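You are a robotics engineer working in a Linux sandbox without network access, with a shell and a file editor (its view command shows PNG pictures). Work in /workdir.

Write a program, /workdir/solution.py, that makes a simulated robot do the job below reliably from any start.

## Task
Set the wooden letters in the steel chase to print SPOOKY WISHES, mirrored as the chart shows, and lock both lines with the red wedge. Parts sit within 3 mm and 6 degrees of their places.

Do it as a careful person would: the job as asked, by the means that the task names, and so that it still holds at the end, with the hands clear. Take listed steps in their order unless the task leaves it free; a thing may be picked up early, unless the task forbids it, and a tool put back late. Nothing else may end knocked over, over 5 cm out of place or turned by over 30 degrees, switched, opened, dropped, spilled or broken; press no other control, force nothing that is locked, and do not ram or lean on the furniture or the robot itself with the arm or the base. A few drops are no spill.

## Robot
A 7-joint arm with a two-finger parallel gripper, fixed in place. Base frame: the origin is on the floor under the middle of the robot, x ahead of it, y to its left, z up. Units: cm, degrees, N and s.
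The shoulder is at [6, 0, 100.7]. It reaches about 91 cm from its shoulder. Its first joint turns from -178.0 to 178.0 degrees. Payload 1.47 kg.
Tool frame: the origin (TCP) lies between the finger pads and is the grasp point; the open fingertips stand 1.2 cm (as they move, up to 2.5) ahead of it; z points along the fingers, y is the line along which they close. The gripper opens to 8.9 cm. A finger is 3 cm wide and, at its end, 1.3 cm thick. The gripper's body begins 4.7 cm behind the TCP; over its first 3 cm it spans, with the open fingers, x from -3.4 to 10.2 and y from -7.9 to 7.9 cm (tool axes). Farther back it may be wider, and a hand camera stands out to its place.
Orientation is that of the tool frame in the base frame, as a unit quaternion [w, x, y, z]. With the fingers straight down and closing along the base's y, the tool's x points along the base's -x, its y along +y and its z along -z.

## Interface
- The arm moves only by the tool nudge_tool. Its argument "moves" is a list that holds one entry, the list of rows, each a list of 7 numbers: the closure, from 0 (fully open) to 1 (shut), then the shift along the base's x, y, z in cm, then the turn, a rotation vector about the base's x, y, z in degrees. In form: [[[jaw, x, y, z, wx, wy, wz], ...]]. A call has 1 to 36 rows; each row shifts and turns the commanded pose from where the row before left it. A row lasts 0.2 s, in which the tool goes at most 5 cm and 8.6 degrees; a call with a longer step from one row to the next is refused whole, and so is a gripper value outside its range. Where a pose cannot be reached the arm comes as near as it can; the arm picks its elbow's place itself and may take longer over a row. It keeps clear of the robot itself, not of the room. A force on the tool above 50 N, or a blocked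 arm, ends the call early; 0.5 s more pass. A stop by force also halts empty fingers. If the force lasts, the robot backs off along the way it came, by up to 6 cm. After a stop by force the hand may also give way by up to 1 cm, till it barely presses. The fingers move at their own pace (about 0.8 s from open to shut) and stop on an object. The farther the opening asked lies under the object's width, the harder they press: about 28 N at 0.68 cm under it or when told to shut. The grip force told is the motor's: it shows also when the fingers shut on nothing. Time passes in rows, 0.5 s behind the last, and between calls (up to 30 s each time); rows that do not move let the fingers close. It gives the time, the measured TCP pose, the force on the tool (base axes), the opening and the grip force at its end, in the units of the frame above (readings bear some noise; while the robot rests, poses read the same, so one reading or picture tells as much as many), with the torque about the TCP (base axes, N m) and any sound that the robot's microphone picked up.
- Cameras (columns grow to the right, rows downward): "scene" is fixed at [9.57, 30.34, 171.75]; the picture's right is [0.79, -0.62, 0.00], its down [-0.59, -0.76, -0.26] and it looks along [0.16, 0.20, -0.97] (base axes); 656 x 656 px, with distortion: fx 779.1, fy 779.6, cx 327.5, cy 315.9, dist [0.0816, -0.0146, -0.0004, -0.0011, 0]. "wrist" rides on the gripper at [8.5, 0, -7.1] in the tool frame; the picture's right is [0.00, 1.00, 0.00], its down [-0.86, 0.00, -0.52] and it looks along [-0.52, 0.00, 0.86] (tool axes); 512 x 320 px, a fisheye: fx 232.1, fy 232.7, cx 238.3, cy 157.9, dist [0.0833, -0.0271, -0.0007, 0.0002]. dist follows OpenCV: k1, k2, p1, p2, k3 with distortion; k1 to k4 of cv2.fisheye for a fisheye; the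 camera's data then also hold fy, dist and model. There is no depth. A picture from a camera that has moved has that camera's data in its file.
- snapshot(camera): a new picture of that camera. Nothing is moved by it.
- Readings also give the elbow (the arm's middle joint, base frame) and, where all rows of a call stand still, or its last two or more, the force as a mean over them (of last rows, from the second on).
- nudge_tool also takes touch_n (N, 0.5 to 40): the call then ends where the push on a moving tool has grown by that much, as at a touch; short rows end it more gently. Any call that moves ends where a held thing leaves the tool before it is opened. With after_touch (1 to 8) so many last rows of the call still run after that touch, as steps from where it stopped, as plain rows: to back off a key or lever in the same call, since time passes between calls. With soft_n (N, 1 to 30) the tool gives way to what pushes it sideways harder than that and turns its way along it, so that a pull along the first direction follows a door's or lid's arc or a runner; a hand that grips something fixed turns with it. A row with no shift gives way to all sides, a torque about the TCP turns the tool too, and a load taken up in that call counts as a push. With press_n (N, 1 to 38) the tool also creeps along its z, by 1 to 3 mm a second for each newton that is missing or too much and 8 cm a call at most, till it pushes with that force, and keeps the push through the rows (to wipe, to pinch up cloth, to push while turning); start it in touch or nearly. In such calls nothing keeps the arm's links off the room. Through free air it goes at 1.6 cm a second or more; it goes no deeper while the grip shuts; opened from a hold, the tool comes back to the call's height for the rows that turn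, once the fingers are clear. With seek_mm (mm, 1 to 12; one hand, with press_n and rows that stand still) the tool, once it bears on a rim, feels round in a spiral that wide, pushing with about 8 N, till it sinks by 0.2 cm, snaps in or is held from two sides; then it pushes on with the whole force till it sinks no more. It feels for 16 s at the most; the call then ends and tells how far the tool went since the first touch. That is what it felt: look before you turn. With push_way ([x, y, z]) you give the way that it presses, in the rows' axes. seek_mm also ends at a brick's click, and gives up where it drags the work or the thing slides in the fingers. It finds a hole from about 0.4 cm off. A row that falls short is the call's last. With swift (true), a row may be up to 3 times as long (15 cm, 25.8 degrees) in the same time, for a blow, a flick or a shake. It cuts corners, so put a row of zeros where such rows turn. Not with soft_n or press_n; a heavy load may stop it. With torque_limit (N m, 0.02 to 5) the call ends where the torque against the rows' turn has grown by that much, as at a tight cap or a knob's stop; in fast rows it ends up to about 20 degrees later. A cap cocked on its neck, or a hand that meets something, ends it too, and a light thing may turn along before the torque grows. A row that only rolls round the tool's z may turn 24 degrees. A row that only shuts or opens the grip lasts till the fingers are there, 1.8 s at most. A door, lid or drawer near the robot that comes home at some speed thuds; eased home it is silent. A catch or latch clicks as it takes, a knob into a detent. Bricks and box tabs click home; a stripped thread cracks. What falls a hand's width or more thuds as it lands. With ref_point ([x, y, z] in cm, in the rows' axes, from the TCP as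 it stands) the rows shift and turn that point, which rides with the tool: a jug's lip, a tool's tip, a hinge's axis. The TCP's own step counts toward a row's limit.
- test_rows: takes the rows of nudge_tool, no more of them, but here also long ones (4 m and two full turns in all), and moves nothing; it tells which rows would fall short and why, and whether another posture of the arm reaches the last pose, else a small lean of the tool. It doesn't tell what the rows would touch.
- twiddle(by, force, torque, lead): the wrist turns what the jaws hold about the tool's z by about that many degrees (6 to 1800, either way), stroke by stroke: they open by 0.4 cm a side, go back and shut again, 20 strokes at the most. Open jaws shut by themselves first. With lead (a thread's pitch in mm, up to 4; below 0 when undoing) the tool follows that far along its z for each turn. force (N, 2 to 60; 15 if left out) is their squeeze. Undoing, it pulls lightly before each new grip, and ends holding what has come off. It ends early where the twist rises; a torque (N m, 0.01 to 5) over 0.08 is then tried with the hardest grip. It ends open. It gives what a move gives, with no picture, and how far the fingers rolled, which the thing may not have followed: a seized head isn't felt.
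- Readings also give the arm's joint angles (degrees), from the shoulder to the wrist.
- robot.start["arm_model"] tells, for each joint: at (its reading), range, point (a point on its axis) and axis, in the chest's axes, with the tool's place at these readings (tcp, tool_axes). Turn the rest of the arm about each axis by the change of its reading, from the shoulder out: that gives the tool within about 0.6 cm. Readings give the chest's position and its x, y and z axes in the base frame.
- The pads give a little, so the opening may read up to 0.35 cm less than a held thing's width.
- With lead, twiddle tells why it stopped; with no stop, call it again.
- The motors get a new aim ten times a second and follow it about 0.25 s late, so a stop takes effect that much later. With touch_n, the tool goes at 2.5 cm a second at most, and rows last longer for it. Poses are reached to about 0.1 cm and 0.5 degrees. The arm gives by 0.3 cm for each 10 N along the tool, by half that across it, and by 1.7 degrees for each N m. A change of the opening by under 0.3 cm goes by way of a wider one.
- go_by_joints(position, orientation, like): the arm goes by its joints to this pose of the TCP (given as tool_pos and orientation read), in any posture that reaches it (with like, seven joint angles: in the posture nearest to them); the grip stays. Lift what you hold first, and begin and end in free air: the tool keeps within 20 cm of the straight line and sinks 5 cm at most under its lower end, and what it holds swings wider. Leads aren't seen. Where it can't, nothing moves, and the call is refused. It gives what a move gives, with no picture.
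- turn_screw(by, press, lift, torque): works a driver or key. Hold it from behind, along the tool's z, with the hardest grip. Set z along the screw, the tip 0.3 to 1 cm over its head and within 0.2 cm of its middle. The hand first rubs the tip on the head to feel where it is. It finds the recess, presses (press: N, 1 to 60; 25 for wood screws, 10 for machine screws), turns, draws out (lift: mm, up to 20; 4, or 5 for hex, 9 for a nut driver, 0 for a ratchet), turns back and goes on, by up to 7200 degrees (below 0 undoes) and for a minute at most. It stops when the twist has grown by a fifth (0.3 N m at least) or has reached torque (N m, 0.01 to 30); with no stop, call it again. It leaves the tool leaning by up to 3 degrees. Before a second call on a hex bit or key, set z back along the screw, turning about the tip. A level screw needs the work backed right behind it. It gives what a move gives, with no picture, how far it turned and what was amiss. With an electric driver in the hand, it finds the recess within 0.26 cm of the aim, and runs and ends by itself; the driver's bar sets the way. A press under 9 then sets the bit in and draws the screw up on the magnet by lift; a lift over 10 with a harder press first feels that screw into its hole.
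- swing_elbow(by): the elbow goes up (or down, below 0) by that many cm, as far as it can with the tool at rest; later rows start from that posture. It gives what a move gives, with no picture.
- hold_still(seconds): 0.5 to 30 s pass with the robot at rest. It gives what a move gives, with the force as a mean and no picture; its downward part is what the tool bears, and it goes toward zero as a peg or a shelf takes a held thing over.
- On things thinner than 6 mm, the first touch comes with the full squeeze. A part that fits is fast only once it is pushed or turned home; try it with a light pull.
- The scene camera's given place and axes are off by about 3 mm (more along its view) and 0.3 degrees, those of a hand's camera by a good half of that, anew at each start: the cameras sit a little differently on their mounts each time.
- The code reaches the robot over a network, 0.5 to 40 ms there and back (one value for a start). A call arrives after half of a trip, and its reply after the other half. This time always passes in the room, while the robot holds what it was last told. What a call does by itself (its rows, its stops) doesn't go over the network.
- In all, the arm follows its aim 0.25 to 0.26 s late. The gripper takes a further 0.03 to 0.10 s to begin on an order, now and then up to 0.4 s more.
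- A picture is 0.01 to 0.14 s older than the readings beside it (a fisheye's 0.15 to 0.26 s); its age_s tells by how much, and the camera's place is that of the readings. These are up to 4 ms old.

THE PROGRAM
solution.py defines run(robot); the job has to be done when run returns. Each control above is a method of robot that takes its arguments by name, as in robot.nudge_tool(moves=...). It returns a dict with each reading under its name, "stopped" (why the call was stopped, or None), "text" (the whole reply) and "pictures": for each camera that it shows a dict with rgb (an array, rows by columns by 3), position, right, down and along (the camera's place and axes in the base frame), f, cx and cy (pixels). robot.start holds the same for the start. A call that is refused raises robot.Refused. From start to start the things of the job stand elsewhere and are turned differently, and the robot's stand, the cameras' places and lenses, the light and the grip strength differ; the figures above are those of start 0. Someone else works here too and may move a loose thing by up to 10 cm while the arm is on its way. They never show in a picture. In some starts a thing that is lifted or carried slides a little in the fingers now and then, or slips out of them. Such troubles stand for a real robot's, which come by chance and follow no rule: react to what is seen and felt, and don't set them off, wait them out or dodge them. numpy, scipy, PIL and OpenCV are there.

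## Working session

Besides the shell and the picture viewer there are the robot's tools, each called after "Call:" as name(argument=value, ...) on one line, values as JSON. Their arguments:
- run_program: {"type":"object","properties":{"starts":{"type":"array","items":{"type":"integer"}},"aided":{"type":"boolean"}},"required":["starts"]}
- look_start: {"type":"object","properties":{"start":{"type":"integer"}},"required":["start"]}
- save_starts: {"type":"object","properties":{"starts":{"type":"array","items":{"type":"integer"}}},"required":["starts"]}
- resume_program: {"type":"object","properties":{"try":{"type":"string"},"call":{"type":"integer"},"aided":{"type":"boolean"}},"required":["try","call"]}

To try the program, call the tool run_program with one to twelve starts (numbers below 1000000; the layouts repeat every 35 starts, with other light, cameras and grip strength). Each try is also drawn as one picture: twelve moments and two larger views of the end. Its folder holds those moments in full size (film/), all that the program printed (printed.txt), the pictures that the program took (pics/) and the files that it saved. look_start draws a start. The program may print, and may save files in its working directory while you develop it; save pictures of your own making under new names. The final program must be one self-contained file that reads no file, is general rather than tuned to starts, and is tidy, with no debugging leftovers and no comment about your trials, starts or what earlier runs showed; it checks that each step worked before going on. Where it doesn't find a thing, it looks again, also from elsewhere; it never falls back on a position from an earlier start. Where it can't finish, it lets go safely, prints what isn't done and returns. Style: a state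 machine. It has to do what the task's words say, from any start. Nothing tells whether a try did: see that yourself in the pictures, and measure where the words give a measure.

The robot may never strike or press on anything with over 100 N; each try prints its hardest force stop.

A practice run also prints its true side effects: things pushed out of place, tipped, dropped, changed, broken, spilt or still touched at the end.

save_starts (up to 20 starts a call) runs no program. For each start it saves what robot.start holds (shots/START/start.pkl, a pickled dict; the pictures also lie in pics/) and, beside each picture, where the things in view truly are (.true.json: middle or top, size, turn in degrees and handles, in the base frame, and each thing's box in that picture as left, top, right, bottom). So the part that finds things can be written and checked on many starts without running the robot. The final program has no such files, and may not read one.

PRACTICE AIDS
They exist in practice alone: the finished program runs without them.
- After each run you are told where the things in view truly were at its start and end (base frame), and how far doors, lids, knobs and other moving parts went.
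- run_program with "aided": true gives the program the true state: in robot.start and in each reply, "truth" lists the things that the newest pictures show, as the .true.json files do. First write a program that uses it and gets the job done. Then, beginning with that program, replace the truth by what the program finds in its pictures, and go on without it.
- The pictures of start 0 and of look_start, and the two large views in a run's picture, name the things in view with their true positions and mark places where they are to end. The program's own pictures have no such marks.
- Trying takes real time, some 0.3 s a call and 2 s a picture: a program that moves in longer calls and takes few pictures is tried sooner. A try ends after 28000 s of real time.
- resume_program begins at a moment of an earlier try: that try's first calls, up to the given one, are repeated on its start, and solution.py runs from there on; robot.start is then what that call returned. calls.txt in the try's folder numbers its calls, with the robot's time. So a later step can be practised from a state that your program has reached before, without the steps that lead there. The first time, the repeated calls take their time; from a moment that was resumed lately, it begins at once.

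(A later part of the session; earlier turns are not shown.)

```bash
cd /workdir && cat src/c_view.py src/d_find.py
```

```text
# ---------------------------------------------------------------- pictures

MAT_HUE = (0.105, 0.285)  # the purple mat's log(R/G) and log(B/G) under white light

# For the edge between an inner and an outer material: a mix of R, G, B that rises outwards.
CONTRAST = {
    ("steel", "bed"): (0.3, 0.5, 0.2),
    ("steel", ""): (1.0, -0.3, 0.0),
    ("steel", "wood"): (1.0, 0.0, -1.0),
    ("slate", "card"): (0.3, 0.5, 0.2),
    ("ink", "wood"): (0.7, 0.3, 0.0),
    **{("wood", outer): (-1.0, 0.0, 1.0) for outer in ("", "bed", "steel")},
    **{("red", outer): (-1.0, 1.0, 0.0) for outer in ("", "bed", "steel", "wood")},
    **{("finger", outer): (0.3, 0.5, 0.2) for outer in ("", "bed")},
}


def ramp(x, low, high):
    return np.clip((x - low) / (high - low), 0, 1)


def camera_of(picture):
    axes = np.column_stack([picture["right"], picture["down"], picture["along"]])
    return pose(picture["position"], Rotation.from_matrix(axes).as_matrix())


class View:
    """A picture, white-balanced on the mat, with its camera and the hand that shows in it."""

    def __init__(self, picture, camera, tool=None, opening=WIDEST):
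        self.lens = {key: picture[key] for key in ("f", "fy", "cx", "cy", "dist", "model")}
        self.camera, self.tool = camera, tool
        self.hand = [] if tool is None else placed(tool, hand_shape(round(opening, 2)))
        rgb = np.asarray(picture["rgb"], np.float32)
        smooth = cv2.GaussianBlur(rgb, (0, 0), 0.7) + 6
        a, b = np.log(smooth[..., 0] / smooth[..., 1]), np.log(smooth[..., 2] / smooth[..., 1])
        grey = smooth.mean(2)
        purple = (a + b > 0.24) & (b > 0.1) & (a < 0.45) & (grey > 0.35 * np.percentile(grey, 90))
        cast_a = cast_b = 0.0
        brightness = np.percentile(grey, 75)
        if purple.mean() > 0.01:
            cast_a, cast_b = np.median(a[purple]) - MAT_HUE[0], np.median(b[purple]) - MAT_HUE[1]
            brightness = np.median(grey[purple])
        a, b, grey = a - cast_a, b - cast_b, grey / brightness
        self.rgb = rgb * np.float32(np.exp([-cast_a, 0, -cast_b]) * 150 / brightness)
        red = ramp(a, 0.4, 0.7)
        mat = ramp(a + b, 0.18, 0.3) * ramp(b, 0.1, 0.2) * (1 - red)
        wood = ramp(a - b, 0.2, 0.38) * ramp(-b, 0.1, 0.2) * ramp(grey, 0.15, 0.3) * (1 - red)
        steel = ramp(b - a, 0.1, 0.18) * ramp(-a, 0.0, 0.06) * ramp(grey, 0.15, 0.25)
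        plain = (1 - red) * (1 - mat) * (1 - wood)
        self.colours = dict(red=red, mat=mat, wood=wood, steel=steel, ink=plain * ramp(grey, 0.8, 0.6),
                            pale=plain * (1 - steel) * ramp(grey, 0.6, 0.9))
        border = ndimage.binary_opening(rgb.max(2) < 4, iterations=2)
        self.lit = ndimage.binary_erosion(~border, iterations=3)

    @property
    def eye(self):
        return self.camera[:3, 3]

    def project(self, points):
        x, y, z = np.moveaxis(carry(inv(self.camera), points), -1, 0)
        lens, k = self.lens, self.lens["dist"]
        if lens["model"] == "fisheye":
            radius = np.hypot(x, y) + 1e-9
            angle = np.arctan2(radius, z)
            scale = angle * np.polyval([*k[3::-1], 1], np.minimum(angle, 1.4) ** 2) / radius
        else:
            z = np.maximum(z, 1e-3)
            scale = np.polyval([k[1], k[0], 1], np.minimum((x * x + y * y) / z ** 2, 1)) / z
        return np.stack([lens["f"] * x * scale + lens["cx"], lens["fy"] * y * scale + lens["cy"]], -1)

    @staticmethod
    def read(image, pixels):
        """An image's values at these pixels; 0 outside it."""
        return ndimage.map_coordinates(image, [pixels[..., 1], pixels[..., 0]], output=np.float32, order=1)

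    def sample(self, image, points):
        return self.read(image, self.project(points))

    def pixel_size(self, point):
        return np.linalg.norm(point - self.eye) / self.lens["f"]

    def cover(self, scene):
        """The pixels that these solids fill."""
        mask = np.zeros(self.lit.shape, np.uint8)
        for T, solid in scene:
            ring = cv2.convexHull(np.int32(16 * self.project(carry(T, solid.corners))))
            cv2.fillConvexPoly(mask, ring, 1, shift=4)
        return mask > 0

    def clear(self, scene=()):
        """The pixels that neither the hand nor these solids hide."""
        return self.lit & ~ndimage.binary_dilation(self.cover(self.hand + list(scene)), iterations=2)


def grid(xs, ys, z, step):
    """Level points that fill a rectangle, as rows by columns by 3."""
    axes = [(lo + hi) / 2 + step * (np.arange(n) - (n - 1) / 2)
            for lo, hi in (xs, ys) for n in [int((hi - lo) / step) + 1]]
    x, y = np.meshgrid(*axes)
    return np.stack([x, y, np.full_like(x, z)], -1)


def search(views, marks, around, span, yaws, step, hidden=()):
    """Slides and turns coloured marks over the bench; gives the best pose and the share that agrees.

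    marks holds groups of (colour, points in the thing's frame); each group counts the same.
    """
    reach = int(max(np.hypot(*points[:, :2].T).max() for _, points in marks) / step) + 1
    half = (int(span / step) + reach + 0.25) * step
    clear = [view.clear(hidden) for view in views]
    layers = {}
    for colour, points in marks:
        for z in set(points[:, 2].round(1)):
            plane = carry(around, grid((-half, half), (-half, half), z, step))
            pixels = [view.project(plane) for view in views]
            seen = sum(View.read(mask, at) for mask, at in zip(clear, pixels))
            found = sum(View.read(view.colours[colour] * mask, at) for view, mask, at in zip(views, clear, pixels))
            layers[colour, z] = (found + 0.05) / (seen + 0.2)
    size, best = len(plane) - 2 * reach, (-1.0, None)
    for yaw in yaws:
        score = np.zeros((size, size), np.float32)
        for colour, points in marks:
            cells = np.rint(carry(spin(Z * yaw), points)[:, :2] / step).astype(int) + reach
            for (i, j), z in zip(cells, points[:, 2].round(1)):
                score += layers[colour, z][j:j + size, i:i + size] / (len(points) * len(marks))
        row, column = np.unravel_index(score.argmax(), score.shape)
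        if score[row, column] > best[0]:
            place = step * (np.array([column, row]) - (size - 1) / 2)
            best = (float(score[row, column]), around @ level([*place, 0], yaw))
    return best[1], best[0]


def glyph_edges(letter, eye, step):
    """Points on the border of a raised letter as seen from eye, and the outward direction at each."""
    points, outward = [], []
    for index, ring in enumerate(GLYPHS[letter]):
        sense = np.sign(cv2.contourArea(np.float32(ring), oriented=True)) * (-1 if index else 1)
        for a, b in zip(ring, np.roll(ring, -1, 0)):
            count = int(np.linalg.norm(b - a) / step + 0.3)
            away = sense * np.cross([*(b - a), 0], Z)
            z = SHOULDER if away @ (eye - [*a, SHOULDER]) > 0 else TYPE_HIGH
            normal = unit(np.cross([*(b - a), 0], [*a, z] - eye))
            for k in range(count):
                points.append([*(a + (b - a) * (k + 0.5) / count), z])
                outward.append(normal * np.sign(normal @ away))
    return np.array(points), np.array(outward)


def visible_edges(view, T, solids, letter, others):
    """The edges of a body that should show: points and outward directions in its frame, and colour mixes."""
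    eye, own_eye = view.eye, carry(inv(T), view.eye)
    pixel = view.pixel_size(T[:3, 3])
    scene = placed(T, solids) + list(others) + view.hand
    edges = [(*solid.outline(own_eye, 3 * pixel), solid) for solid in solids]
    points, outward = (np.concatenate([edge[i] for edge in edges]) for i in (0, 1))
    inner = np.concatenate([[solid.material] * len(p) for p, _, solid in edges])
    P, N = carry(T, points), outward @ T[:3, :3].T
    material, depth = cast(scene, eye, np.concatenate([P - 0.02 * N, P + 0.03 * N, P + 2.5 * pixel * N]))
    (within, near, far), depth = material.reshape(3, -1), depth[:len(P)]
    own_depth = np.concatenate([solid.entry(own_eye, unit(p - 0.02 * n - own_eye)) for p, n, solid in edges])
    shows = (within == inner) & (near == far) & (depth > own_depth - 0.01)
    mixes = np.array([CONTRAST.get(pair, (0, 0, 0)) for pair in zip(inner, near)]).reshape(-1, 3) * shows[:, None]
    if letter in GLYPHS and own_eye[2] > TYPE_HIGH + 0.3 * np.linalg.norm(own_eye):
        p, n = glyph_edges(letter, own_eye, 2.5 * pixel)
        shows = cast(scene, eye, carry(T, p))[1] > np.linalg.norm(p - own_eye, axis=1) - 0.1
        points, outward = np.r_[points, p], np.r_[outward, n]
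        mixes = np.r_[mixes, np.outer(shows, CONTRAST["ink", "wood"])]
    keep = mixes.any(1) & (view.sample(view.lit, carry(T, points)) > 0.99)
    return points[keep], outward[keep], mixes[keep]


def edge_offsets(view, P, N, mixes, reach):
    """How many pixels outwards each edge lies in the picture, whether it was found, and pixels to a cm."""
    at = view.project(P)
    along = unit(view.project(P + 0.01 * np.cross(N, unit(P - view.eye))) - at)
    across = along[:, ::-1] * [1, -1]
    scale = ((view.project(P + 0.01 * N) - at) * across).sum(1) / 0.01
    across *= np.sign(scale)[:, None]
    steps = np.arange(-reach - 1, reach + 1.01, 0.25)
    pixels = at[:, None, None] + steps[:, None, None] * across[:, None, None] \
        + np.array([-0.8, 0, 0.8])[:, None] * along[:, None, None]
    profile = sum(view.read(view.rgb[..., c], pixels).mean(2) * mixes[:, c, None] for c in range(3))
    slope = 4 * ndimage.gaussian_filter1d(profile, 2.5, axis=1, order=1)
    peak = slope[:, 4:-4].argmax(1) + 4
    before, top, after = (slope[np.arange(len(P)), peak + k] for k in (-1, 0, 1))
    offset = steps[peak] + 0.25 * np.clip((before - after) / (2 * (before - 2 * top + after) - 1e-9), -1, 1)
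    return offset, (top > 2.0) & (top >= before) & (top >= after), abs(scale)


def fit(views, T, solids, spread, others=(), letter=None, axes=None, reaches=(5, 3, 2, 2)):
    """Moves a body till its edges lie on those in the pictures; gives its pose and the share that do.

    spread is how far it may be off: three shifts (cm) and three turns (degrees), along and about
    the base's axes or the given ones.
    """
    frame = pose(T[:3, 3], None if axes is None else axes[:3, :3])
    own, total, spread = inv(frame) @ T, np.zeros(6), np.maximum(spread, 1e-4)
    share = 0.0
    for turn, reach in enumerate(reaches):
        if turn % 2 == 0:
            edges = [visible_edges(view, T, solids, letter, others) for view in views]
        rows, offsets, count = [np.zeros((0, 6))], [np.zeros(0)], 0
        for view, (points, outward, mixes) in zip(views, edges):
            if len(points):
                P, N = carry(T, points), outward @ T[:3, :3].T
                offset, found, scale = edge_offsets(view, P, N, mixes, reach)
                lever = np.radians(np.cross(P - T[:3, 3], N))
                rows.append((np.c_[N @ frame[:3, :3], lever @ frame[:3, :3]] * scale[:, None])[found])
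                offsets.append(offset[found])
                count += len(points)
        J, miss = np.concatenate(rows) * spread, np.concatenate(offsets)
        if len(miss) < 10:
            return T, 0.0
        change = np.zeros(6)
        for width in np.geomspace(reach / 2, 0.4, 6):
            weighted = J.T / (1 + ((miss - J @ change) / width) ** 2) / 0.7 ** 2
            change = np.linalg.solve(weighted @ J + np.eye(6), weighted @ miss - total / spread)
        total += change * spread
        T = frame @ pose(total[:3]) @ spin(total[3:]) @ own
        share = np.sum(abs(miss - J @ change) < 0.8) / count
    return T, share


# ---------------------------------------------------------------- finding things

def ring(x, y, z, step):
    """Points round a level rectangle with these half sides."""
    inner = grid((-x, x), (-y, y), z, step)
    sides = [inner[0] * [1, 0, 1] + s * y * Y for s in (-1, 1)] + [inner[:, 0] * [0, 1, 1] + s * x * X for s in (-1, 1)]
    return np.concatenate(sides)


def patch(xs, ys, z, step):
    return grid(xs, ys, z, step).reshape(-1, 3)


def on_chart(*patches):
    return carry(CHART_FACE, np.concatenate([patch(xs, ys, 0, 2.0) for xs, ys in patches]))


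CHASE_MARKS = (
    ("steel", ring(7.6, 4.45, RIM, 1.2)),
    ("steel", patch((-4.5, 6.6), (0, 0), RIM, 1.0)),
    ("pale", np.concatenate([patch((-5.5, 5.5), (y, y), 1.0, 1.0) for y, _ in LINES])),
    ("pale", patch((-6.1, -6.1), (-0.5, 0.5), 1.0, 0.5)),
    ("mat", ring(9.8, 6.2, 0.5, 1.5)),
)
CHART_MARKS = (
    ("steel", on_chart(((-9, 9), (2.2, 2.2)), ((-6, 8), (7.8, 7.8)), ((9.8, 9.8), (2.2, 13.4)))),
    ("steel", on_chart(((-9, 9), (13.5, 13.5)), ((-9.9, -9.9), (2.2, 13.4)))),
    ("red", on_chart(((-8, -8), (3.8, 11.9)))),
    ("pale", on_chart(((-11.8, -11.8), (2.2, 13.4)), ((11.8, 11.8), (2.2, 13.4)), ((-10, 10), (0.7, 0.7)))),
)
HOLDER_MARKS = (
    *(("wood", patch((x, x), (-2.4, 2.4), 1.7, 0.6)) for x in (-1.45, 1.45)),
    *(("wood", patch((-0.8, 0.8), (y, y), 1.7, 0.4)) for y in (-4.5, 4.5)),
    ("mat", ring(2.9, 5.8, 0.5, 1.0)),
)
ON_BENCH = (1, 1, 0, 0, 0, 5)


def find_mat(views):
    """The middle and heading of the mat within reach, or None."""
    plane = grid((-85, 95), (-90, 90), BENCH_HEIGHT, 1.0)
    purple = np.max([view.sample(view.colours["mat"] * view.lit, plane) for view in views], 0) > 0.6
    purple = ndimage.binary_closing(ndimage.binary_opening(purple), iterations=5)
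    labels, count = ndimage.label(ndimage.binary_opening(purple, iterations=3))
    if not count:
        return None
    nearness = np.linalg.norm(plane - views[0].eye, axis=2) ** -3 * (np.hypot(*plane[..., :2].T).T < 85)
    points = plane[labels == 1 + ndimage.sum(nearness, labels, range(1, count + 1)).argmax()]
    middle, (length, width), heading = cv2.minAreaRect(np.float32(points[:, :2]))
    return level([*middle, BENCH_HEIGHT], heading + 90 * (length < width)) if len(points) > 200 else None


def find_chase(views, mat):
    T, score = search(views, CHASE_MARKS, mat, 40, range(0, 360, 5), 0.5)
    T, share = fit(views, T, CHASE, ON_BENCH, reaches=(7, 5, 3, 2))
    return T if score > 0.6 and share > 0.45 else None


def find_chart(views, chase):
    T, score = search(views, CHART_MARKS, chase @ pose(Y * 12), 22, range(-60, 61, 4), 0.5)
    T, share = fit(views, T, CHART, ON_BENCH, reaches=(8, 5, 3, 2))
    return T if score > 0.5 and share > 0.45 else None


def find_holder(views, chase, hidden):
    T, score = search(views, HOLDER_MARKS, chase @ pose(X * 25), 24, range(0, 180, 6), 0.4, hidden)
    T, share = fit(views, T, HOLDER, ON_BENCH, reaches=(8, 5, 3, 2))
    return T if score > 0.5 and share > 0.4 else None
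```

```bash
cd /workdir && cat src/d_letters.py src/d_loose.py src/e_arm.py
```

```text
# ---------------------------------------------------------------- reading the letters

CANVAS = grid((-2.4, 2.4), (-2.4, 2.4), TYPE_HIGH, 0.04)


@functools.cache
def glyph_image(letter):
    """A letter's ink on CANVAS."""
    fine = np.zeros((4 * len(CANVAS),) * 2, np.uint8)
    rings = [np.int32(np.rint((ring - CANVAS[0, 0, :2]) * 100 + 1.5)) for ring in GLYPHS[letter]]
    return cv2.resize(np.float32(cv2.fillPoly(fine, rings, 1)), CANVAS.shape[:2], interpolation=cv2.INTER_AREA)


def on_face(letter, points, margin):
    return (abs(points[..., 0]) < WIDTHS[letter] / 2 + margin) & (abs(points[..., 1]) < BODY / 2 + margin)


@functools.cache
def stencils(size, step):
    """Every letter at every 15 degrees: names, where its face lies, and its normalised brightness."""
    names, masks, faces = list(itertools.product(GLYPHS, range(0, 360, 15))), [], []
    cells = patch(*[(-size * step / 2 + 0.01, size * step / 2 - 0.01)] * 2, 0, step)
    for letter, yaw in names:
        own = carry(spin(-Z * yaw), cells)
        masks.append(on_face(letter, own, 0.2))
        face = -View.read(cv2.GaussianBlur(glyph_image(letter), (0, 0), 3), (own - CANVAS[0, 0]) / 0.04)
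        faces.append(unit((face - face[masks[-1]].mean()) * masks[-1]))
    return names, np.float32(masks), np.float32(faces)


def match_letter(view, letter, T):
    """Slides and turns a block till its letter lies on the picture; gives the pose and the correlation."""
    eye = carry(inv(T), view.eye) - Z * TYPE_HIGH
    slant = eye[:2] / eye[2] / 0.04
    sweep = lambda image, depths: np.max([cv2.warpAffine(image, np.c_[np.eye(2), depth * slant], image.shape)
                                          for depth in depths], 0)
    ink = sweep(glyph_image(letter), np.linspace(0, TYPE_HIGH - SHOULDER, 3))
    body = sweep(np.float32(on_face(letter, CANVAS, 0)), np.linspace(TYPE_HIGH - SHOULDER, 1.2, 5))
    blur = 1.1 * view.pixel_size(carry(T, Z * TYPE_HIGH)) / 0.04
    ink, outside = (cv2.GaussianBlur(image, (0, 0), blur) for image in (ink, 1 - np.maximum(ink, body)))
    dy, dx = np.gradient(ink, 0.04)
    used = on_face(letter, CANVAS, 0.15) & (np.indices(ink.shape) % 2 == 0).all(0)
    swing = np.radians(CANVAS[..., 0] * dy - CANVAS[..., 1] * dx)
    layers = (ink, 1 - ink - outside, outside, ndimage.laplace(ink), dx, dy, swing)
    basis = np.column_stack([layer[used] for layer in layers])
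    solver = np.linalg.pinv(basis)
    for _ in range(7):
        weights = solver @ view.sample(view.rgb[..., 0], carry(T, CANVAS[used]))
        x, y, turn = np.clip(weights[4:] / max(weights[1] - weights[0], 10), [-0.2, -0.2, -6], [0.2, 0.2, 6])
        T = T @ level([x, y, 0], turn)
    R, G, B = (view.sample(view.rgb[..., c], carry(T, CANVAS[used])) for c in range(3))
    seen = np.c_[R, R - B, R - G]
    weights = np.linalg.lstsq(basis[:, :4], seen, rcond=None)[0]
    agree = np.sqrt(max(0, 1 - (seen - basis[:, :4] @ weights).var(0).sum() / (seen.var(0).sum() + 1e-6)))
    black, wood = weights[:2]
    inked = -12 < black[1] < 21 and -8 < black[2] < 12 and 28 < wood[1] < 105 and wood[0] > black[0] + 35
    return T, float(agree * inked)


def find_letters(view, clear, size=25, step=0.16):
    """The blocks that stand upright on the bench, each as score, letter and pose."""
    span = min(32.0, 1.5 * (view.eye[2] - BENCH_HEIGHT))
    plane = view.eye * [1, 1, 0] + grid((-span, span), (-span, span), BENCH_HEIGHT + TYPE_HIGH, step)
    pixels = view.project(plane)
    bright = View.read(view.rgb[..., 0], pixels)
    wood = ndimage.uniform_filter(View.read(view.colours["wood"], pixels), 23)
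    dark = ndimage.uniform_filter(bright, 11) < 0.97 * ndimage.uniform_filter(bright, 23)
    whole = ndimage.minimum_filter(View.read(clear, pixels), 15, mode="constant") > 0.9
    rows, columns = np.nonzero((wood > 0.08) & dark & whole)
    patches = np.lib.stride_tricks.sliding_window_view(np.pad(bright, size // 2), (size, size))
    patches = patches[rows, columns].reshape(-1, size * size) - 128
    names, masks, faces = stencils(size, step)
    spread = patches ** 2 @ masks.T - (patches @ masks.T) ** 2 / masks.sum(1)
    scores = patches @ faces.T / np.sqrt(spread + 40 * masks.sum(1))
    places, best, blocks = plane[rows, columns] - Z * TYPE_HIGH, scores.max(1, initial=0), []
    while best.max(initial=0) > 0.55:
        near = np.linalg.norm(places - places[best.argmax()], axis=1) < 1.2
        best[near] = 0
        tries = [(*match_letter(view, names[k][0], level(places[near][scores[near, k].argmax()], names[k][1])),
                  names[k][0]) for k in np.argsort(-scores[near].max(0))[:10]]
        T, score, letter = max(tries, key=lambda found: found[1])
        if score > 0.78:
            best[on_face(letter, carry(inv(T), places), 0.4)] = 0
            blocks.append((score, letter, T))
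    return blocks


# ---------------------------------------------------------------- parts in any position

@functools.cache
def points_of(name):
    return np.concatenate([solid.surface(0.4) for solid in SHAPES[name]])


def middle_of(name):
    return Z * points_of(name)[:, 2].max() / 2


def colour_of(name):
    return SHAPES[name][0].material


def lying(name, turn, point):
    """The pose of a part that is turned so and rests with its middle over this point."""
    T = turn @ pose(-middle_of(name))
    return pose(point - Z * carry(T, points_of(name))[:, 2].min()) @ T


def stray_colour(view, colour, known):
    """Where a picture shows this colour and no known thing accounts for it."""
    owners = [(T, solid) for T, solid in known if solid.material in (colour, "card")]
    return view.colours[colour] * view.clear(owners)


def stray_spots(view, colour, known, step=0.25):
    """The places on the bench where something unknown of this colour lies."""
    span = min(32.0, 1.3 * (view.eye[2] - BENCH_HEIGHT))
    plane = view.eye * [1, 1, 0] + grid((-span, span), (-span, span), BENCH_HEIGHT + 1.4, step)
    stray = ndimage.binary_opening(view.sample(stray_colour(view, colour, known), plane) > 0.5, iterations=2)
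    labels, count = ndimage.label(ndimage.binary_closing(stray, iterations=3))
    blobs = [plane[labels == label + 1] for label in range(count)]
    return [blob.mean(0) for blob in sorted(blobs, key=len, reverse=True) if 1.5 < len(blob) * step ** 2 < 60]


class Sight:
    """What some pictures show around one point, to be compared with a part in a given pose."""

    def __init__(self, views, name, point, known):
        self.name, self.samples = name, []
        colour, half = colour_of(name), 6.0 if name == WEDGE else 3.6
        for view in views:
            facing = pose(point, Rotation.align_vectors([view.eye - point], [Z])[0].as_matrix())
            targets = carry(facing, patch((-half, half), (-half, half), 0, half / 20))
            targets = targets[view.sample(view.lit, targets) > 0.9]
            images = (view.colours[colour], view.colours["ink"], stray_colour(view, colour, known))
            self.samples.append((view.eye, unit(targets - view.eye), cast(known + view.hand, view.eye, targets)[1],
                                 *(view.sample(image, targets) for image in images)))

    def likeness(self, T):
        """The overlap over the union of the part as it would look and as it shows."""
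        overlap, union = 0.0, 5.0
        for eye, rays, behind, own, ink, stray in self.samples:
            eye, rays = carry(inv(T), eye), rays @ T[:3, :3]
            depth = np.min([solid.entry(eye, rays) for solid in SHAPES[self.name]], 0)
            shows, inked = depth < behind, 0.0
            if self.name in GLYPHS:
                hits = eye + rays[shows] * depth[shows, None]
                inked = View.read(glyph_image(self.name), (hits - CANVAS[0, 0]) / 0.04) * (hits[:, 2] > SHOULDER - 0.02)
            overlap += np.sum(own[shows] * (1 - inked) + ink[shows] * inked)
            union += shows.sum() + stray[~shows].sum()
        return overlap / union

    def settle(self, T, steps, axes=np.eye(4), rounds=3):
        """Shifts and turns a part along and about these axes while it looks more alike; gives likeness and pose."""
        best = self.likeness(T)
        moves = [sign * step * axis for step, axis in zip(steps, np.eye(6)) if step for sign in (-1, 1)]
        for scale in 0.5 ** np.arange(rounds):
            for _ in range(6):
                before = best
                for move in moves:
                    frame = pose(carry(T, middle_of(self.name)), axes[:3, :3])
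                    moved = frame @ pose(scale * move[:3]) @ spin(scale * move[3:]) @ inv(frame) @ T
                    likeness = self.likeness(moved)
                    if likeness > best + 0.002:
                        best, T = likeness, moved
                if best == before:
                    break
        return best, T


def find_loose(views, name, spot, known, heights=(0.0,)):
    """How a part lies at this spot, on any of its faces at one of these heights; gives likeness and pose."""
    sight = Sight(views, name, spot, known)
    faces = (0 * X, Y * 90) if name == WEDGE else (0 * X, X * 90, X * -90, Y * 90, Y * -90, X * 180)
    ray, starts = spot - views[0].eye, []
    for height, face in itertools.product(heights, faces):
        foot = spot + ray * height / ray[2]
        poses = [lying(name, spin(Z * yaw) @ spin(face), np.r_[foot[:2], BENCH_HEIGHT + height])
                 for yaw in range(0, 360, 15)]
        poses.sort(key=sight.likeness, reverse=True)
        starts += [sight.settle(T, (0.5, 0.5, 0, 0, 0, 10), rounds=1) for T in poses[:2]]
    obstacles = Obstacles(known)

    def merit(found):
        """Likeness, less for a part that floats or sinks into something."""
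        return found[0] - 0.3 * max(0.0, abs(obstacles.clearance(carry(found[1], points_of(name)))) - 0.1)

    starts.sort(key=merit, reverse=True)
    _, T = max((sight.settle(T, (0.25, 0.25, 0, 0, 0, 5), rounds=2) for _, T in starts[:4]), key=merit)
    T = fit(views, T, SHAPES[name], (0.3, 0.3, 0, 0, 0, 4), known, name, reaches=(3, 2))[0]
    return sight.likeness(T), T


def find_held(view, name, T, known):
    """How a part sits in the hand, starting from its expected pose; gives likeness and pose."""
    sight = Sight([view], name, carry(T, middle_of(name)), known)
    expected = sight.likeness(T)
    likeness, slid = sight.settle(T, (0.4, 0, 0.4, 0, 10, 0), view.tool)
    spread = np.array([0.3, 0.05, 0.1, 0, 1, 0.5])
    if likeness > expected + 0.1:
        T, spread = slid, np.array([0.3, 0.05, 0.3, 0, 6, 0.5])
    T = fit([view], T, SHAPES[name], spread, known, name, view.tool)[0]
    return sight.likeness(T), T


# ---------------------------------------------------------------- the arm

ARM_ROOT = np.array([6.0, 0.0, 100.7])
WRIST_BACK, WRIST_REACH, ROLL_LIMIT = 24.7, 71.4, 157.0


class Trouble(Exception):
    """A step did not go as planned."""


def wrist_of(T):
    return carry(T, -Z * WRIST_BACK) - ARM_ROOT


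def bearing_of(offset):
    return np.degrees(np.arctan2(offset[1], offset[0]))


def roll_of(T):
    """About where the last joint stands at a tool pose, with the elbow up."""
    forearm = (unit(wrist_of(T) * [1, 1, 0]) - 0.25 * Z) @ T[:3, :3]
    return -bearing_of(forearm)


def strain(T):
    """What a tool pose costs the arm: 0 with ease, infinite out of reach."""
    stretch, roll = np.linalg.norm(wrist_of(T)), abs(roll_of(T))
    if stretch > WRIST_REACH or roll > ROLL_LIMIT:
        return np.inf
    return 0.8 * ramp(stretch, WRIST_REACH - 2, WRIST_REACH) + 0.6 * ramp(roll, 125, ROLL_LIMIT)


def swing_between(A, B):
    """The turn about the vertical from one tool pose to another, the way round that the last joint allows."""
    way = roll_of(A) - roll_of(B) + wrap(bearing_of(wrist_of(B)) - bearing_of(wrist_of(A)))
    return way + wrap(yaw_of(B) - yaw_of(A) - way)


def leg(A, B, step, turn_step=8.0):
    """Poses from A (left out) to B in a straight line."""
    swing = swing_between(A, B)
    lean, shift = turn_of(inv(A) @ spin(-Z * swing) @ B), B[:3, 3] - A[:3, 3]
    count = int(max(np.linalg.norm(shift) / step, (abs(swing) + np.linalg.norm(lean)) / turn_step)) + 1
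    return [level(A[:3, 3] + share * shift, share * swing) @ pose(rotation=A[:3, :3]) @ spin(share * lean)
            for share in np.arange(1, count + 1) / count]


def raised(T, by):
    return pose(Z * by) @ T


class Arm:
    """The robot, with the pose that it is told (aim) and the one that it reports (tool)."""

    def __init__(self, robot):
        self.robot = robot
        self.note(robot.start)
        self.aim = self.tool
        self.jaw = max(0.0, 1 - self.opening / WIDEST)
        self.mount_errors = []

    def note(self, reply):
        w, *vector = reply["orientation"]
        self.tool = pose(reply["tool_pos"], Rotation.from_quat([*vector, w]).as_matrix())
        self.opening, self.joints = reply["opening"], reply["joint angles"]
        self.force = np.array(reply.get("mean force", reply["ft_force"]))

    def rows(self, poses):
        return [[self.jaw, *(B[:3, 3] - A[:3, 3]).tolist(), *turn_of(B @ inv(A)).tolist()]
                for A, B in zip([self.aim] + poses, poses)]

    def can_reach(self, stops):
        poses = [T for A, B in zip([self.aim] + stops, stops) for T in leg(A, B, 40, 60)]
        return "would fall short" not in self.robot.test_rows(moves=[self.rows(poses[:36])])

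    def follow(self, poses, **guard):
        """Runs through the poses; tells whether the tool got to the last one."""
        for first in range(0, len(poses), 36):
            batch = poses[first:first + 36]
            reply = self.robot.nudge_tool(moves=[self.rows(batch)], **guard)
            self.note(reply)
            if reply["stopped"] or "out of reach" in reply["text"]:
                self.aim = self.tool
                return False
            self.aim = batch[-1]
        miss = inv(self.aim) @ self.tool
        self.aim = self.aim @ pose(0.3 * miss[:3, 3]) @ spin(0.3 * turn_of(miss))
        return True

    def move(self, *stops, step=4.0, rest=2):
        """Goes through free air, halting briefly at each stop."""
        poses = [T for A, B in zip((self.aim, *stops), stops) if max(apart(A, B)) > 0.01
                 for T in leg(A, B, step) + [B]]
        if not self.follow(poses + [stops[-1]] * rest):
            raise Trouble("the arm was stopped on its way")

    def feel(self, goal, touch, step=0.2):
        """Goes slowly to the goal or till it touches; gives how far short it ends."""
        way = unit(goal[:3, 3] - self.aim[:3, 3])
        self.follow(leg(self.aim, goal, step), touch_n=touch)
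        return (goal[:3, 3] - self.tool[:3, 3]) @ way

    def grip(self, opening):
        self.jaw = float(np.clip(1 - opening / WIDEST, 0, 1))
        self.follow([self.aim])

    def elbow_up(self, T):
        """Goes by the joints to a pose high over the bench, in the posture that roll_of counts on."""
        x, y, z, w = Rotation.from_matrix(T[:3, :3]).as_quat().tolist()
        like = [float(bearing_of(wrist_of(T))), -15, 0, 115, 0, 60, float(roll_of(T))]
        self.note(self.robot.go_by_joints(position=T[:3, 3].tolist(), orientation=[w, x, y, z], like=like))
        self.aim = self.tool

    def look(self, empty=True):
        """A view from the hand camera. The first ones with empty fingers tell how the camera really sits."""
        picture = self.robot.snapshot(camera="wrist")["pictures"]["wrist"]
        tool = pose((self.tool + camera_of(picture) @ inv(MOUNT))[:3, 3] / 2, self.tool[:3, :3])
        view = View(picture, tool @ MOUNT, tool, self.opening)
        if empty and len(self.mount_errors) < 12:
            hand, view.hand = view.hand, [(T, solid) for T, solid in view.hand if solid.material != "finger"]
            seen, share = fit([view], tool, finger_shape(self.opening), (0.3, 0.3, 0.3, 0, 0, 0), axes=tool,
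                              reaches=(7, 5, 3, 2))
            view.hand = hand
            if share > 0.55:
                self.mount_errors.append((inv(seen) @ tool)[:3, 3])
        if self.mount_errors:
            view.camera = tool @ pose(np.median(self.mount_errors, 0)) @ MOUNT
        return view
```

```bash
cd /workdir && cat src/f_bench.py src/f_plan.py
```

```text
# ---------------------------------------------------------------- what is known of the bench

@dataclass(eq=False)
class Part:
    name: str
    pose: np.ndarray
    trust: float = 0.0

    @property
    def middle(self):
        return carry(self.pose, middle_of(self.name))

    @property
    def upright(self):
        return tilt_of(self.pose) < 12


class Bench:
    """Where the fixtures and the parts are, as far as the pictures have shown."""

    def __init__(self):
        self.chase = self.chart = self.holder = None
        self.loose, self.lines, self.wedge = [], ([], []), None

    def scene(self, without=None):
        fixtures = ((self.chase, CHASE), (self.chart, CHART), (self.holder, HOLDER))
        parts = self.loose + self.lines[0] + self.lines[1] + [self.wedge]
        bodies = [*fixtures, *((part.pose, SHAPES[part.name]) for part in parts if part not in (None, without))]
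        return [(T, solid) for T, solids in bodies if T is not None for solid in solids]

    def local(self, points):
        return carry(inv(self.chase), points)

    def intrusion(self, points):
        """How far these points reach in among the desk's own things, which are taller farther back."""
        _, back, height = self.local(points).T
        return max(0.0, np.max(back - BACK - 5 * ramp(height, 10.5, 11.5) - 20 * ramp(height, 32, 36)))

    def wanted(self):
        """The parts that can go in next, each with its line."""
        letters = [(word[len(done)], line) for line, ((_, word), done) in enumerate(zip(LINES, self.lines))
                   if len(done) < len(word)]
        return letters or ([] if self.wedge else [(WEDGE, None)])

    def missing(self):
        """The names of the parts that are still needed and not known."""
        needed = Counter("".join(word[len(done):] for (_, word), done in zip(LINES, self.lines)))
        needed[WEDGE] = self.wedge is None
        return list((needed - Counter(part.name for part in self.loose)).elements())

    def line_end(self, line):
        """How far along the chase a line is still free."""
        if not self.lines[line]:
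            return HALF_LENGTH
        last = self.lines[line][-1]
        return self.local(last.pose[:3, 3])[0] - WIDTHS[last.name] / 2

    def slack(self, line):
        """The sum of the gaps in a line."""
        return HALF_LENGTH - sum(WIDTHS[part.name] for part in self.lines[line]) - self.line_end(line)

    def shows(self, view, part):
        """Whether a part would lie open and near enough in this view."""
        top = part.middle + Z * 0.8
        offset = view.eye - top
        open_ = view.sample(view.clear(placed(self.chart, CHART)), top + patch((-1, 1), (-1, 1), 0, 1.0))
        return open_.mean() > 0.85 and np.linalg.norm(offset) < 40 and unit(offset)[2] > 0.5

    def absorb(self, view):
        """Brings the loose parts up to date with a view."""
        for part in [part for part in self.loose if self.shows(view, part)]:
            silhouette = view.cover(placed(part.pose, SHAPES[part.name])) & view.clear()
            if view.colours[colour_of(part.name)][silhouette].mean() < 0.15:
                self.loose.remove(part)
        fixtures = Obstacles(placed(self.chase, CHASE) + (placed(self.holder, HOLDER) if self.holder is not None else []))
        for score, letter, T in find_letters(view, view.clear(placed(self.chart, CHART))):
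            found = Part(letter, T, score - 0.004 * np.linalg.norm(view.eye - T[:3, 3]))
            rivals = [part for part in self.loose if np.linalg.norm(part.middle - found.middle) < 1.5]
            possible = fixtures.clearance(carry(T, [Z * 0.3])) > 0 and self.local(T[:3, 3])[1] < BACK + 8
            if possible and all(found.trust > min(part.trust, 0.82) for part in rivals):
                if rivals and rivals[0].name == letter:
                    found = rivals.pop(0)
                    found.pose, found.trust = T, score - 0.004 * np.linalg.norm(view.eye - T[:3, 3])
                else:
                    self.loose.append(found)
                self.loose = [part for part in self.loose if part not in rivals]

    def strays(self, views, colour):
        """The spots near the mat where these views show an unknown thing of this colour."""
        spots = []
        for view in reversed(views):
            for spot in stray_spots(view, colour, self.scene()):
                x, y, _ = self.local(spot)
                if -30 < x < 48 and -10 < y < BACK + 4 and all(np.linalg.norm(spot - other) > 3 for other in spots):
                    spots.append(spot)
        return spots


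# ---------------------------------------------------------------- planning

PITCHES = (0, 10, -10, 20, -20, 30, -30, 60)
DEPTHS = (0.93, 0.5, 1.4)  # of the fingertips under the top of what they grip
RELEASE = 0.6  # how far the fingers open to let go
HOVER = 2.8  # above a place in the chase: clear of the letters that stand in it
APPROACH = 3.0  # above a grasp


@dataclass
class Grasp:
    tool: np.ndarray  # in the part's frame
    width: float
    cost: float = 0.0


@dataclass
class Plan:
    """One part's way from where it lies to a goal: in the chase, or on the mat for a better grasp."""
    part: Part
    grasp: Grasp
    pick: np.ndarray
    goal: np.ndarray
    line: object = None
    final: bool = False
    opening: float = 0.0


def nearest_axis(direction):
    index = abs(direction).argmax()
    return np.eye(3)[index] * np.sign(direction[index])


@functools.cache
def grasps_on(name, up):
    """The ways to grip a block, or the wedge's handle, from the side that is up."""
    corners, up, grasps = SHAPES[name][-1].corners, np.array(up), []
    for across in (X, -X, Y, -Y):
        if across @ up:
            continue
        frame = pose((corners.min(0) + corners.max(0)) / 2, np.column_stack([np.cross(across, up), across, up]))
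        side, half, top = carry(inv(frame), corners).max(0)
        pad = np.array([(x, 0, finger_tip(2 * half) - back)
                        for x in np.linspace(-PAD, PAD, 30) for back in np.arange(0, 3, 0.1)])
        for pitch, depth in itertools.product(PITCHES, DEPTHS):
            x, _, z = carry(down([0, 0, 0], 0, pitch), pad).T
            height = top - depth - z.min()
            x = x[abs(z + height) < top]
            flush = (side - 0.1 - x.max(), 0.1 - side - x.min())
            for offset in (*flush, *(shift - x.mean() for shift in (0, -0.5, 0.5, -1.0, 1.0))):
                held = (x + offset)[abs(x + offset) < side]
                if len(held) > 30:
                    cost = abs(pitch) * (0.02 if pitch > 0 else 0.03) + 100 / len(held) + 0.6 * abs(held.mean())
                    grasps.append(Grasp(frame @ down([offset, 0, height], 0, pitch), 2 * half, cost))
    return grasps


def grasps_of(part):
    return grasps_on(part.name, tuple(nearest_axis(part.pose[2, :3])))


def cheapest(options, extra, accept):
    """The accepted option of least cost; extra(option) adds to its given cost and is worked out on need."""
    queue = [(cost, index, False, option) for index, (cost, option) in enumerate(options) if np.isfinite(cost)]
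    heapq.heapify(queue)
    while queue:
        cost, index, complete, option = heapq.heappop(queue)
        if complete and accept(option):
            return option
        if not complete and np.isfinite(cost := cost + extra(option)):
            heapq.heappush(queue, (cost, index, True, option))
    return None


class Planner:
    """Chooses grasps, goals, viewpoints and routes that the arm reaches and that keep the hand clear."""

    def __init__(self, arm, bench):
        self.arm, self.bench = arm, bench
        self.verdicts, self.failed = {}, []

    def reachable(self, *stops):
        """Asks the robot, once for all poses that are much alike."""
        key = tuple(np.rint(np.concatenate([np.r_[T[:3, 3] / 3, T[:3, :3].ravel() * 8] for T in (self.arm.aim, *stops)])))
        if key not in self.verdicts:
            self.verdicts[key] = self.arm.can_reach(list(stops))
        return self.verdicts[key]

    def crowding(self, obstacles, T, opening, roomy=0.0):
        """What it costs that the hand stands so near other things; infinite where it would touch one."""
        fingers, body = hand_at(T, opening)
        near = obstacles.clearance(fingers)
        if near < 0.08:
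            return np.inf
        far = obstacles.clearance(body)
        if far < 0.3:
            return np.inf
        return 4 * max(0.0, roomy - near) + 2 * max(0.0, 0.8 - far) + 0.5 * self.bench.intrusion(body)

    def entry(self, name, line, grasp):
        """Where a part so held goes down into the chase and the gap that this leaves; None where it has no room."""
        if name == WEDGE:
            return self.bench.chase @ WEDGE_PLACE, 0.0
        half, gap = WIDTHS[name] / 2, 0.35
        if self.bench.lines[line]:
            fingers = hand_at(grasp.tool, grasp.width + RELEASE)[0]
            gap = max(gap, fingers[fingers[:, 2] < TYPE_HIGH, 0].max(initial=0) - half + 0.2)
        x = self.bench.line_end(line) - gap - half
        if x - half < 0.1 - HALF_LENGTH:
            return None, np.inf
        return self.bench.chase @ pose([x, LINES[line][0], BED]), gap - 0.35

    def pick_cost(self, plan, obstacles):
        """What the grasp costs where the part lies; sets how far the fingers open for it."""
        width = plan.grasp.width
        costs = {spare: self.crowding(obstacles, plan.pick, width + spare, 0.4) + 0.5 * (1.4 - spare)
                 for spare in (1.4, 0.7)}
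        plan.opening = width + min(costs, key=costs.get)
        blocked = obstacles.clearance(hand_at(plan.pick, width)[0]) < 0.08
        tried = sum(np.all(np.array(apart(plan.pick, T)) < (1.5, 12)) for T in self.failed)
        return np.inf if blocked else min(costs.values()) + 2.0 * tried

    def choose(self, part, options, held=False):
        """The best of these plans for a part; one that is held already only has to get to its goal."""
        scene = self.bench.scene(part)
        own = lambda T: placed(T, SHAPES[part.name][:-1])
        at_pick = Obstacles(scene + own(part.pose))
        at_goal = Obstacles(scene)

        def extra(plan):
            spare = 0.1 + 0.3 * (held and plan.final)
            cost = self.crowding(at_goal, raised(plan.goal @ plan.grasp.tool, spare), plan.grasp.width + RELEASE)
            return cost if held or not np.isfinite(cost) else cost + self.pick_cost(plan, at_pick)

        def accept(plan):
            there = [] if held else [raised(plan.pick, APPROACH), plan.pick, raised(plan.pick, APPROACH)]
            return self.reachable(*there, raised(plan.goal @ plan.grasp.tool, HOVER), plan.goal @ plan.grasp.tool)

        def effort(plan):
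            distance, angle = apart(self.arm.aim, raised(plan.pick, APPROACH))
            ready = held or (distance < 2.5 and angle < 25)
            return plan.grasp.cost + strain(plan.pick) + strain(plan.goal @ plan.grasp.tool) + 0.7 * (not ready)

        return cheapest([(cost + effort(plan), plan) for cost, plan in options], extra, accept)

    def into_chase(self, part, line, held=None):
        """A plan that sets an upright part in its place, with any grasp or the one that it is held by."""
        options = []
        for grasp in [held] if held else grasps_of(part) if part.upright else []:
            for turn in (0, 180) if part.name in EITHER_WAY else (0,):
                turned = Grasp(spin(Z * turn) @ grasp.tool, grasp.width, grasp.cost)
                goal, gap = self.entry(part.name, line, turned)
                if goal is not None:
                    options.append((min(4 * gap, 1.5), Plan(part, turned, part.pose @ grasp.tool, goal, line, True)))
        return self.choose(part, options, held is not None)

    def free_spots(self, part, count=3):
        """Roomy places on the mat, within easy reach and not far from the part."""
        spots = carry(self.bench.chase, patch((11, 33), (-4, 11), 0, 1.5))
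        others = Obstacles([(raised(T, 20), solid) for T, solid in self.bench.scene(part)])
        needed = 6.0 if part.name == WEDGE else 4.5
        room = np.array([others.clearance(spot[None] + Z * 21, needed) for spot in spots])
        stretch = np.linalg.norm((spots - ARM_ROOT)[:, :2], axis=1)
        cost = needed - room + 0.3 * np.maximum(abs(stretch - 53) - 7, 0) + 0.02 * np.linalg.norm(spots - part.middle, axis=1)
        cost[room < needed - 2.3] = np.inf
        chosen = []
        while len(chosen) < count and np.isfinite(cost.min()):
            chosen.append((cost.min(), spots[cost.argmin()]))
            cost[np.linalg.norm(spots - chosen[-1][1], axis=1) < 4] = np.inf
        return chosen

    def onto_mat(self, part, line=None, held=None, righting=False):
        """A plan that puts a part down in the open; righting turns it a quarter towards standing upright."""
        spots, options = self.free_spots(part), []
        up = nearest_axis(part.pose[2, :3])
        for grasp in [held] if held else grasps_of(part):
            across = nearest_axis(grasp.tool[:3, 1])
            ups = [side for side in (np.cross(across, up), np.cross(up, across)) if side[2] > up[2]] if righting else [up]
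            for top, (cost, spot), heading in itertools.product(ups, spots, (180, 135, 225, 90, 270)):
                if (top @ grasp.tool[:3, 2]) < -0.45:
                    turn = pose(rotation=np.array([np.cross(across, top), across, top]))
                    goal = lying(part.name, spin(Z * (bearing_of(spot - ARM_ROOT) + heading)) @ turn, spot)
                    swing = abs(wrap(yaw_of(goal @ grasp.tool) - yaw_of(part.pose @ grasp.tool)))
                    options.append((cost + swing / 400 + abs(heading - 180) / 200,
                                    Plan(part, grasp, part.pose @ grasp.tool, goal, line)))
        return self.choose(part, options, held is not None)

    def push(self, part):
        """The tool's pose behind a letter in the chase, to push it along with shut fingers; or None."""
        obstacles, options = Obstacles(self.bench.scene(part)), []
        for grasp in grasps_of(part):
            fingers = hand_at(grasp.tool, 0)[0]
            lead = fingers[fingers[:, 2] < TYPE_HIGH, 0].max(initial=-np.inf)
            if np.isfinite(lead):
                T = part.pose @ pose([-WIDTHS[part.name] / 2 - lead - 0.35, 0, 0.1]) @ grasp.tool
                options.append((grasp.cost + strain(T) + apart(T, self.arm.aim)[1] / 100, T))
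        ahead = pose(self.bench.chase[:3, 0] * 2)
        return cheapest(options, lambda T: self.crowding(obstacles, T, 0) + self.crowding(obstacles, ahead @ T, 0),
                        lambda T: self.reachable(raised(T, HOVER), T, ahead @ T))

    def viewpoint(self, point, distance, unlike=None):
        """A tool pose whose camera has a point in plain sight, from another side than unlike; or None."""
        obstacles, options = Obstacles(self.bench.scene()), []
        for turn, pitch in itertools.product(range(0, 360, 30), (22, 10, -5, 35)):
            T = down([0, 0, 0], yaw_of(self.bench.chase) + turn, pitch)
            sight = T[:3, :3] @ unit(Z - 0.4 * X)
            T[:3, 3] = point - distance * sight - T[:3, :3] @ MOUNT[:3, 3]
            cost = strain(T) + abs(swing_between(self.arm.aim, T)) / 150 + abs(pitch - 22) / 25
            if unlike is not None:
                cost += 8 * max(0.0, 0.7 - np.linalg.norm(unit(point - unlike) - sight))
            options.append((cost, T))

        def extra(T):
            fingers, body = hand_at(T, self.arm.opening)
            eye = carry(T, MOUNT[:3, 3])
            hidden = cast(placed(self.bench.chart, CHART), eye, point[None])[1][0] < distance
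            tight = min(obstacles.clearance(fingers), obstacles.clearance(body)) < 1.5
            return np.inf if hidden or tight else self.bench.intrusion(body)

        return cheapest(options, extra, self.reachable)

    def route(self, goal, part=None, grasp=None):
        """The stops on a low, clear way from where the tool is to the goal, with the part that it holds."""
        start, obstacles = self.arm.aim, Obstacles(self.bench.scene(part))
        load = [] if grasp is None else [carry(inv(grasp.tool), points_of(part.name))]

        def room(T):
            groups = hand_at(T, self.arm.opening) + [carry(T, points) for points in load]
            return min(obstacles.clearance(points) for points in groups), self.bench.intrusion(groups[1])

        def clear(stops):
            poses = [T for A, B in zip([start] + stops, stops) for T in leg(A, B, 1.2, 6)]
            way = np.cumsum([np.dot(apart(A, B), (1, 0.15)) for A, B in zip([start] + poses, poses)])
            (near_start, in_start), (near_goal, in_goal) = room(start), room(goal)
            for T, gone in zip(poses, way):
                near, intrusion = room(T)
                left = way[-1] - gone
                if near < min(1.0, near_start + 0.15 * gone, near_goal + 0.15 * left) - 0.08:
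                    return False
                if intrusion > 0.2 + max(0.0, in_start - 0.3 * max(0, gone - 3), in_goal - 0.3 * max(0, left - 3)):
                    return False
            return True

        def in_front(T):
            return pose(-self.bench.chase[:3, 1] * max(0.0, self.bench.local(T[:3, 3])[1] + 3)) @ T

        for lift in (0, 1.2, 2.5, 5, 9, 14, 20):
            height = max(start[2, 3], goal[2, 3]) + lift
            A, B = raised(start, height - start[2, 3]), raised(goal, height - goal[2, 3])
            for middle in ([], [in_front(B)], [in_front(A)], [in_front(A), in_front(B)]):
                for stops in ([A, *middle, B, goal], [A, *middle, goal] if len(middle) == 2 else None):
                    if stops and clear(stops) and (not middle or self.reachable(*stops)):
                        return stops
        raise Trouble("there is no clear way for the hand")
```

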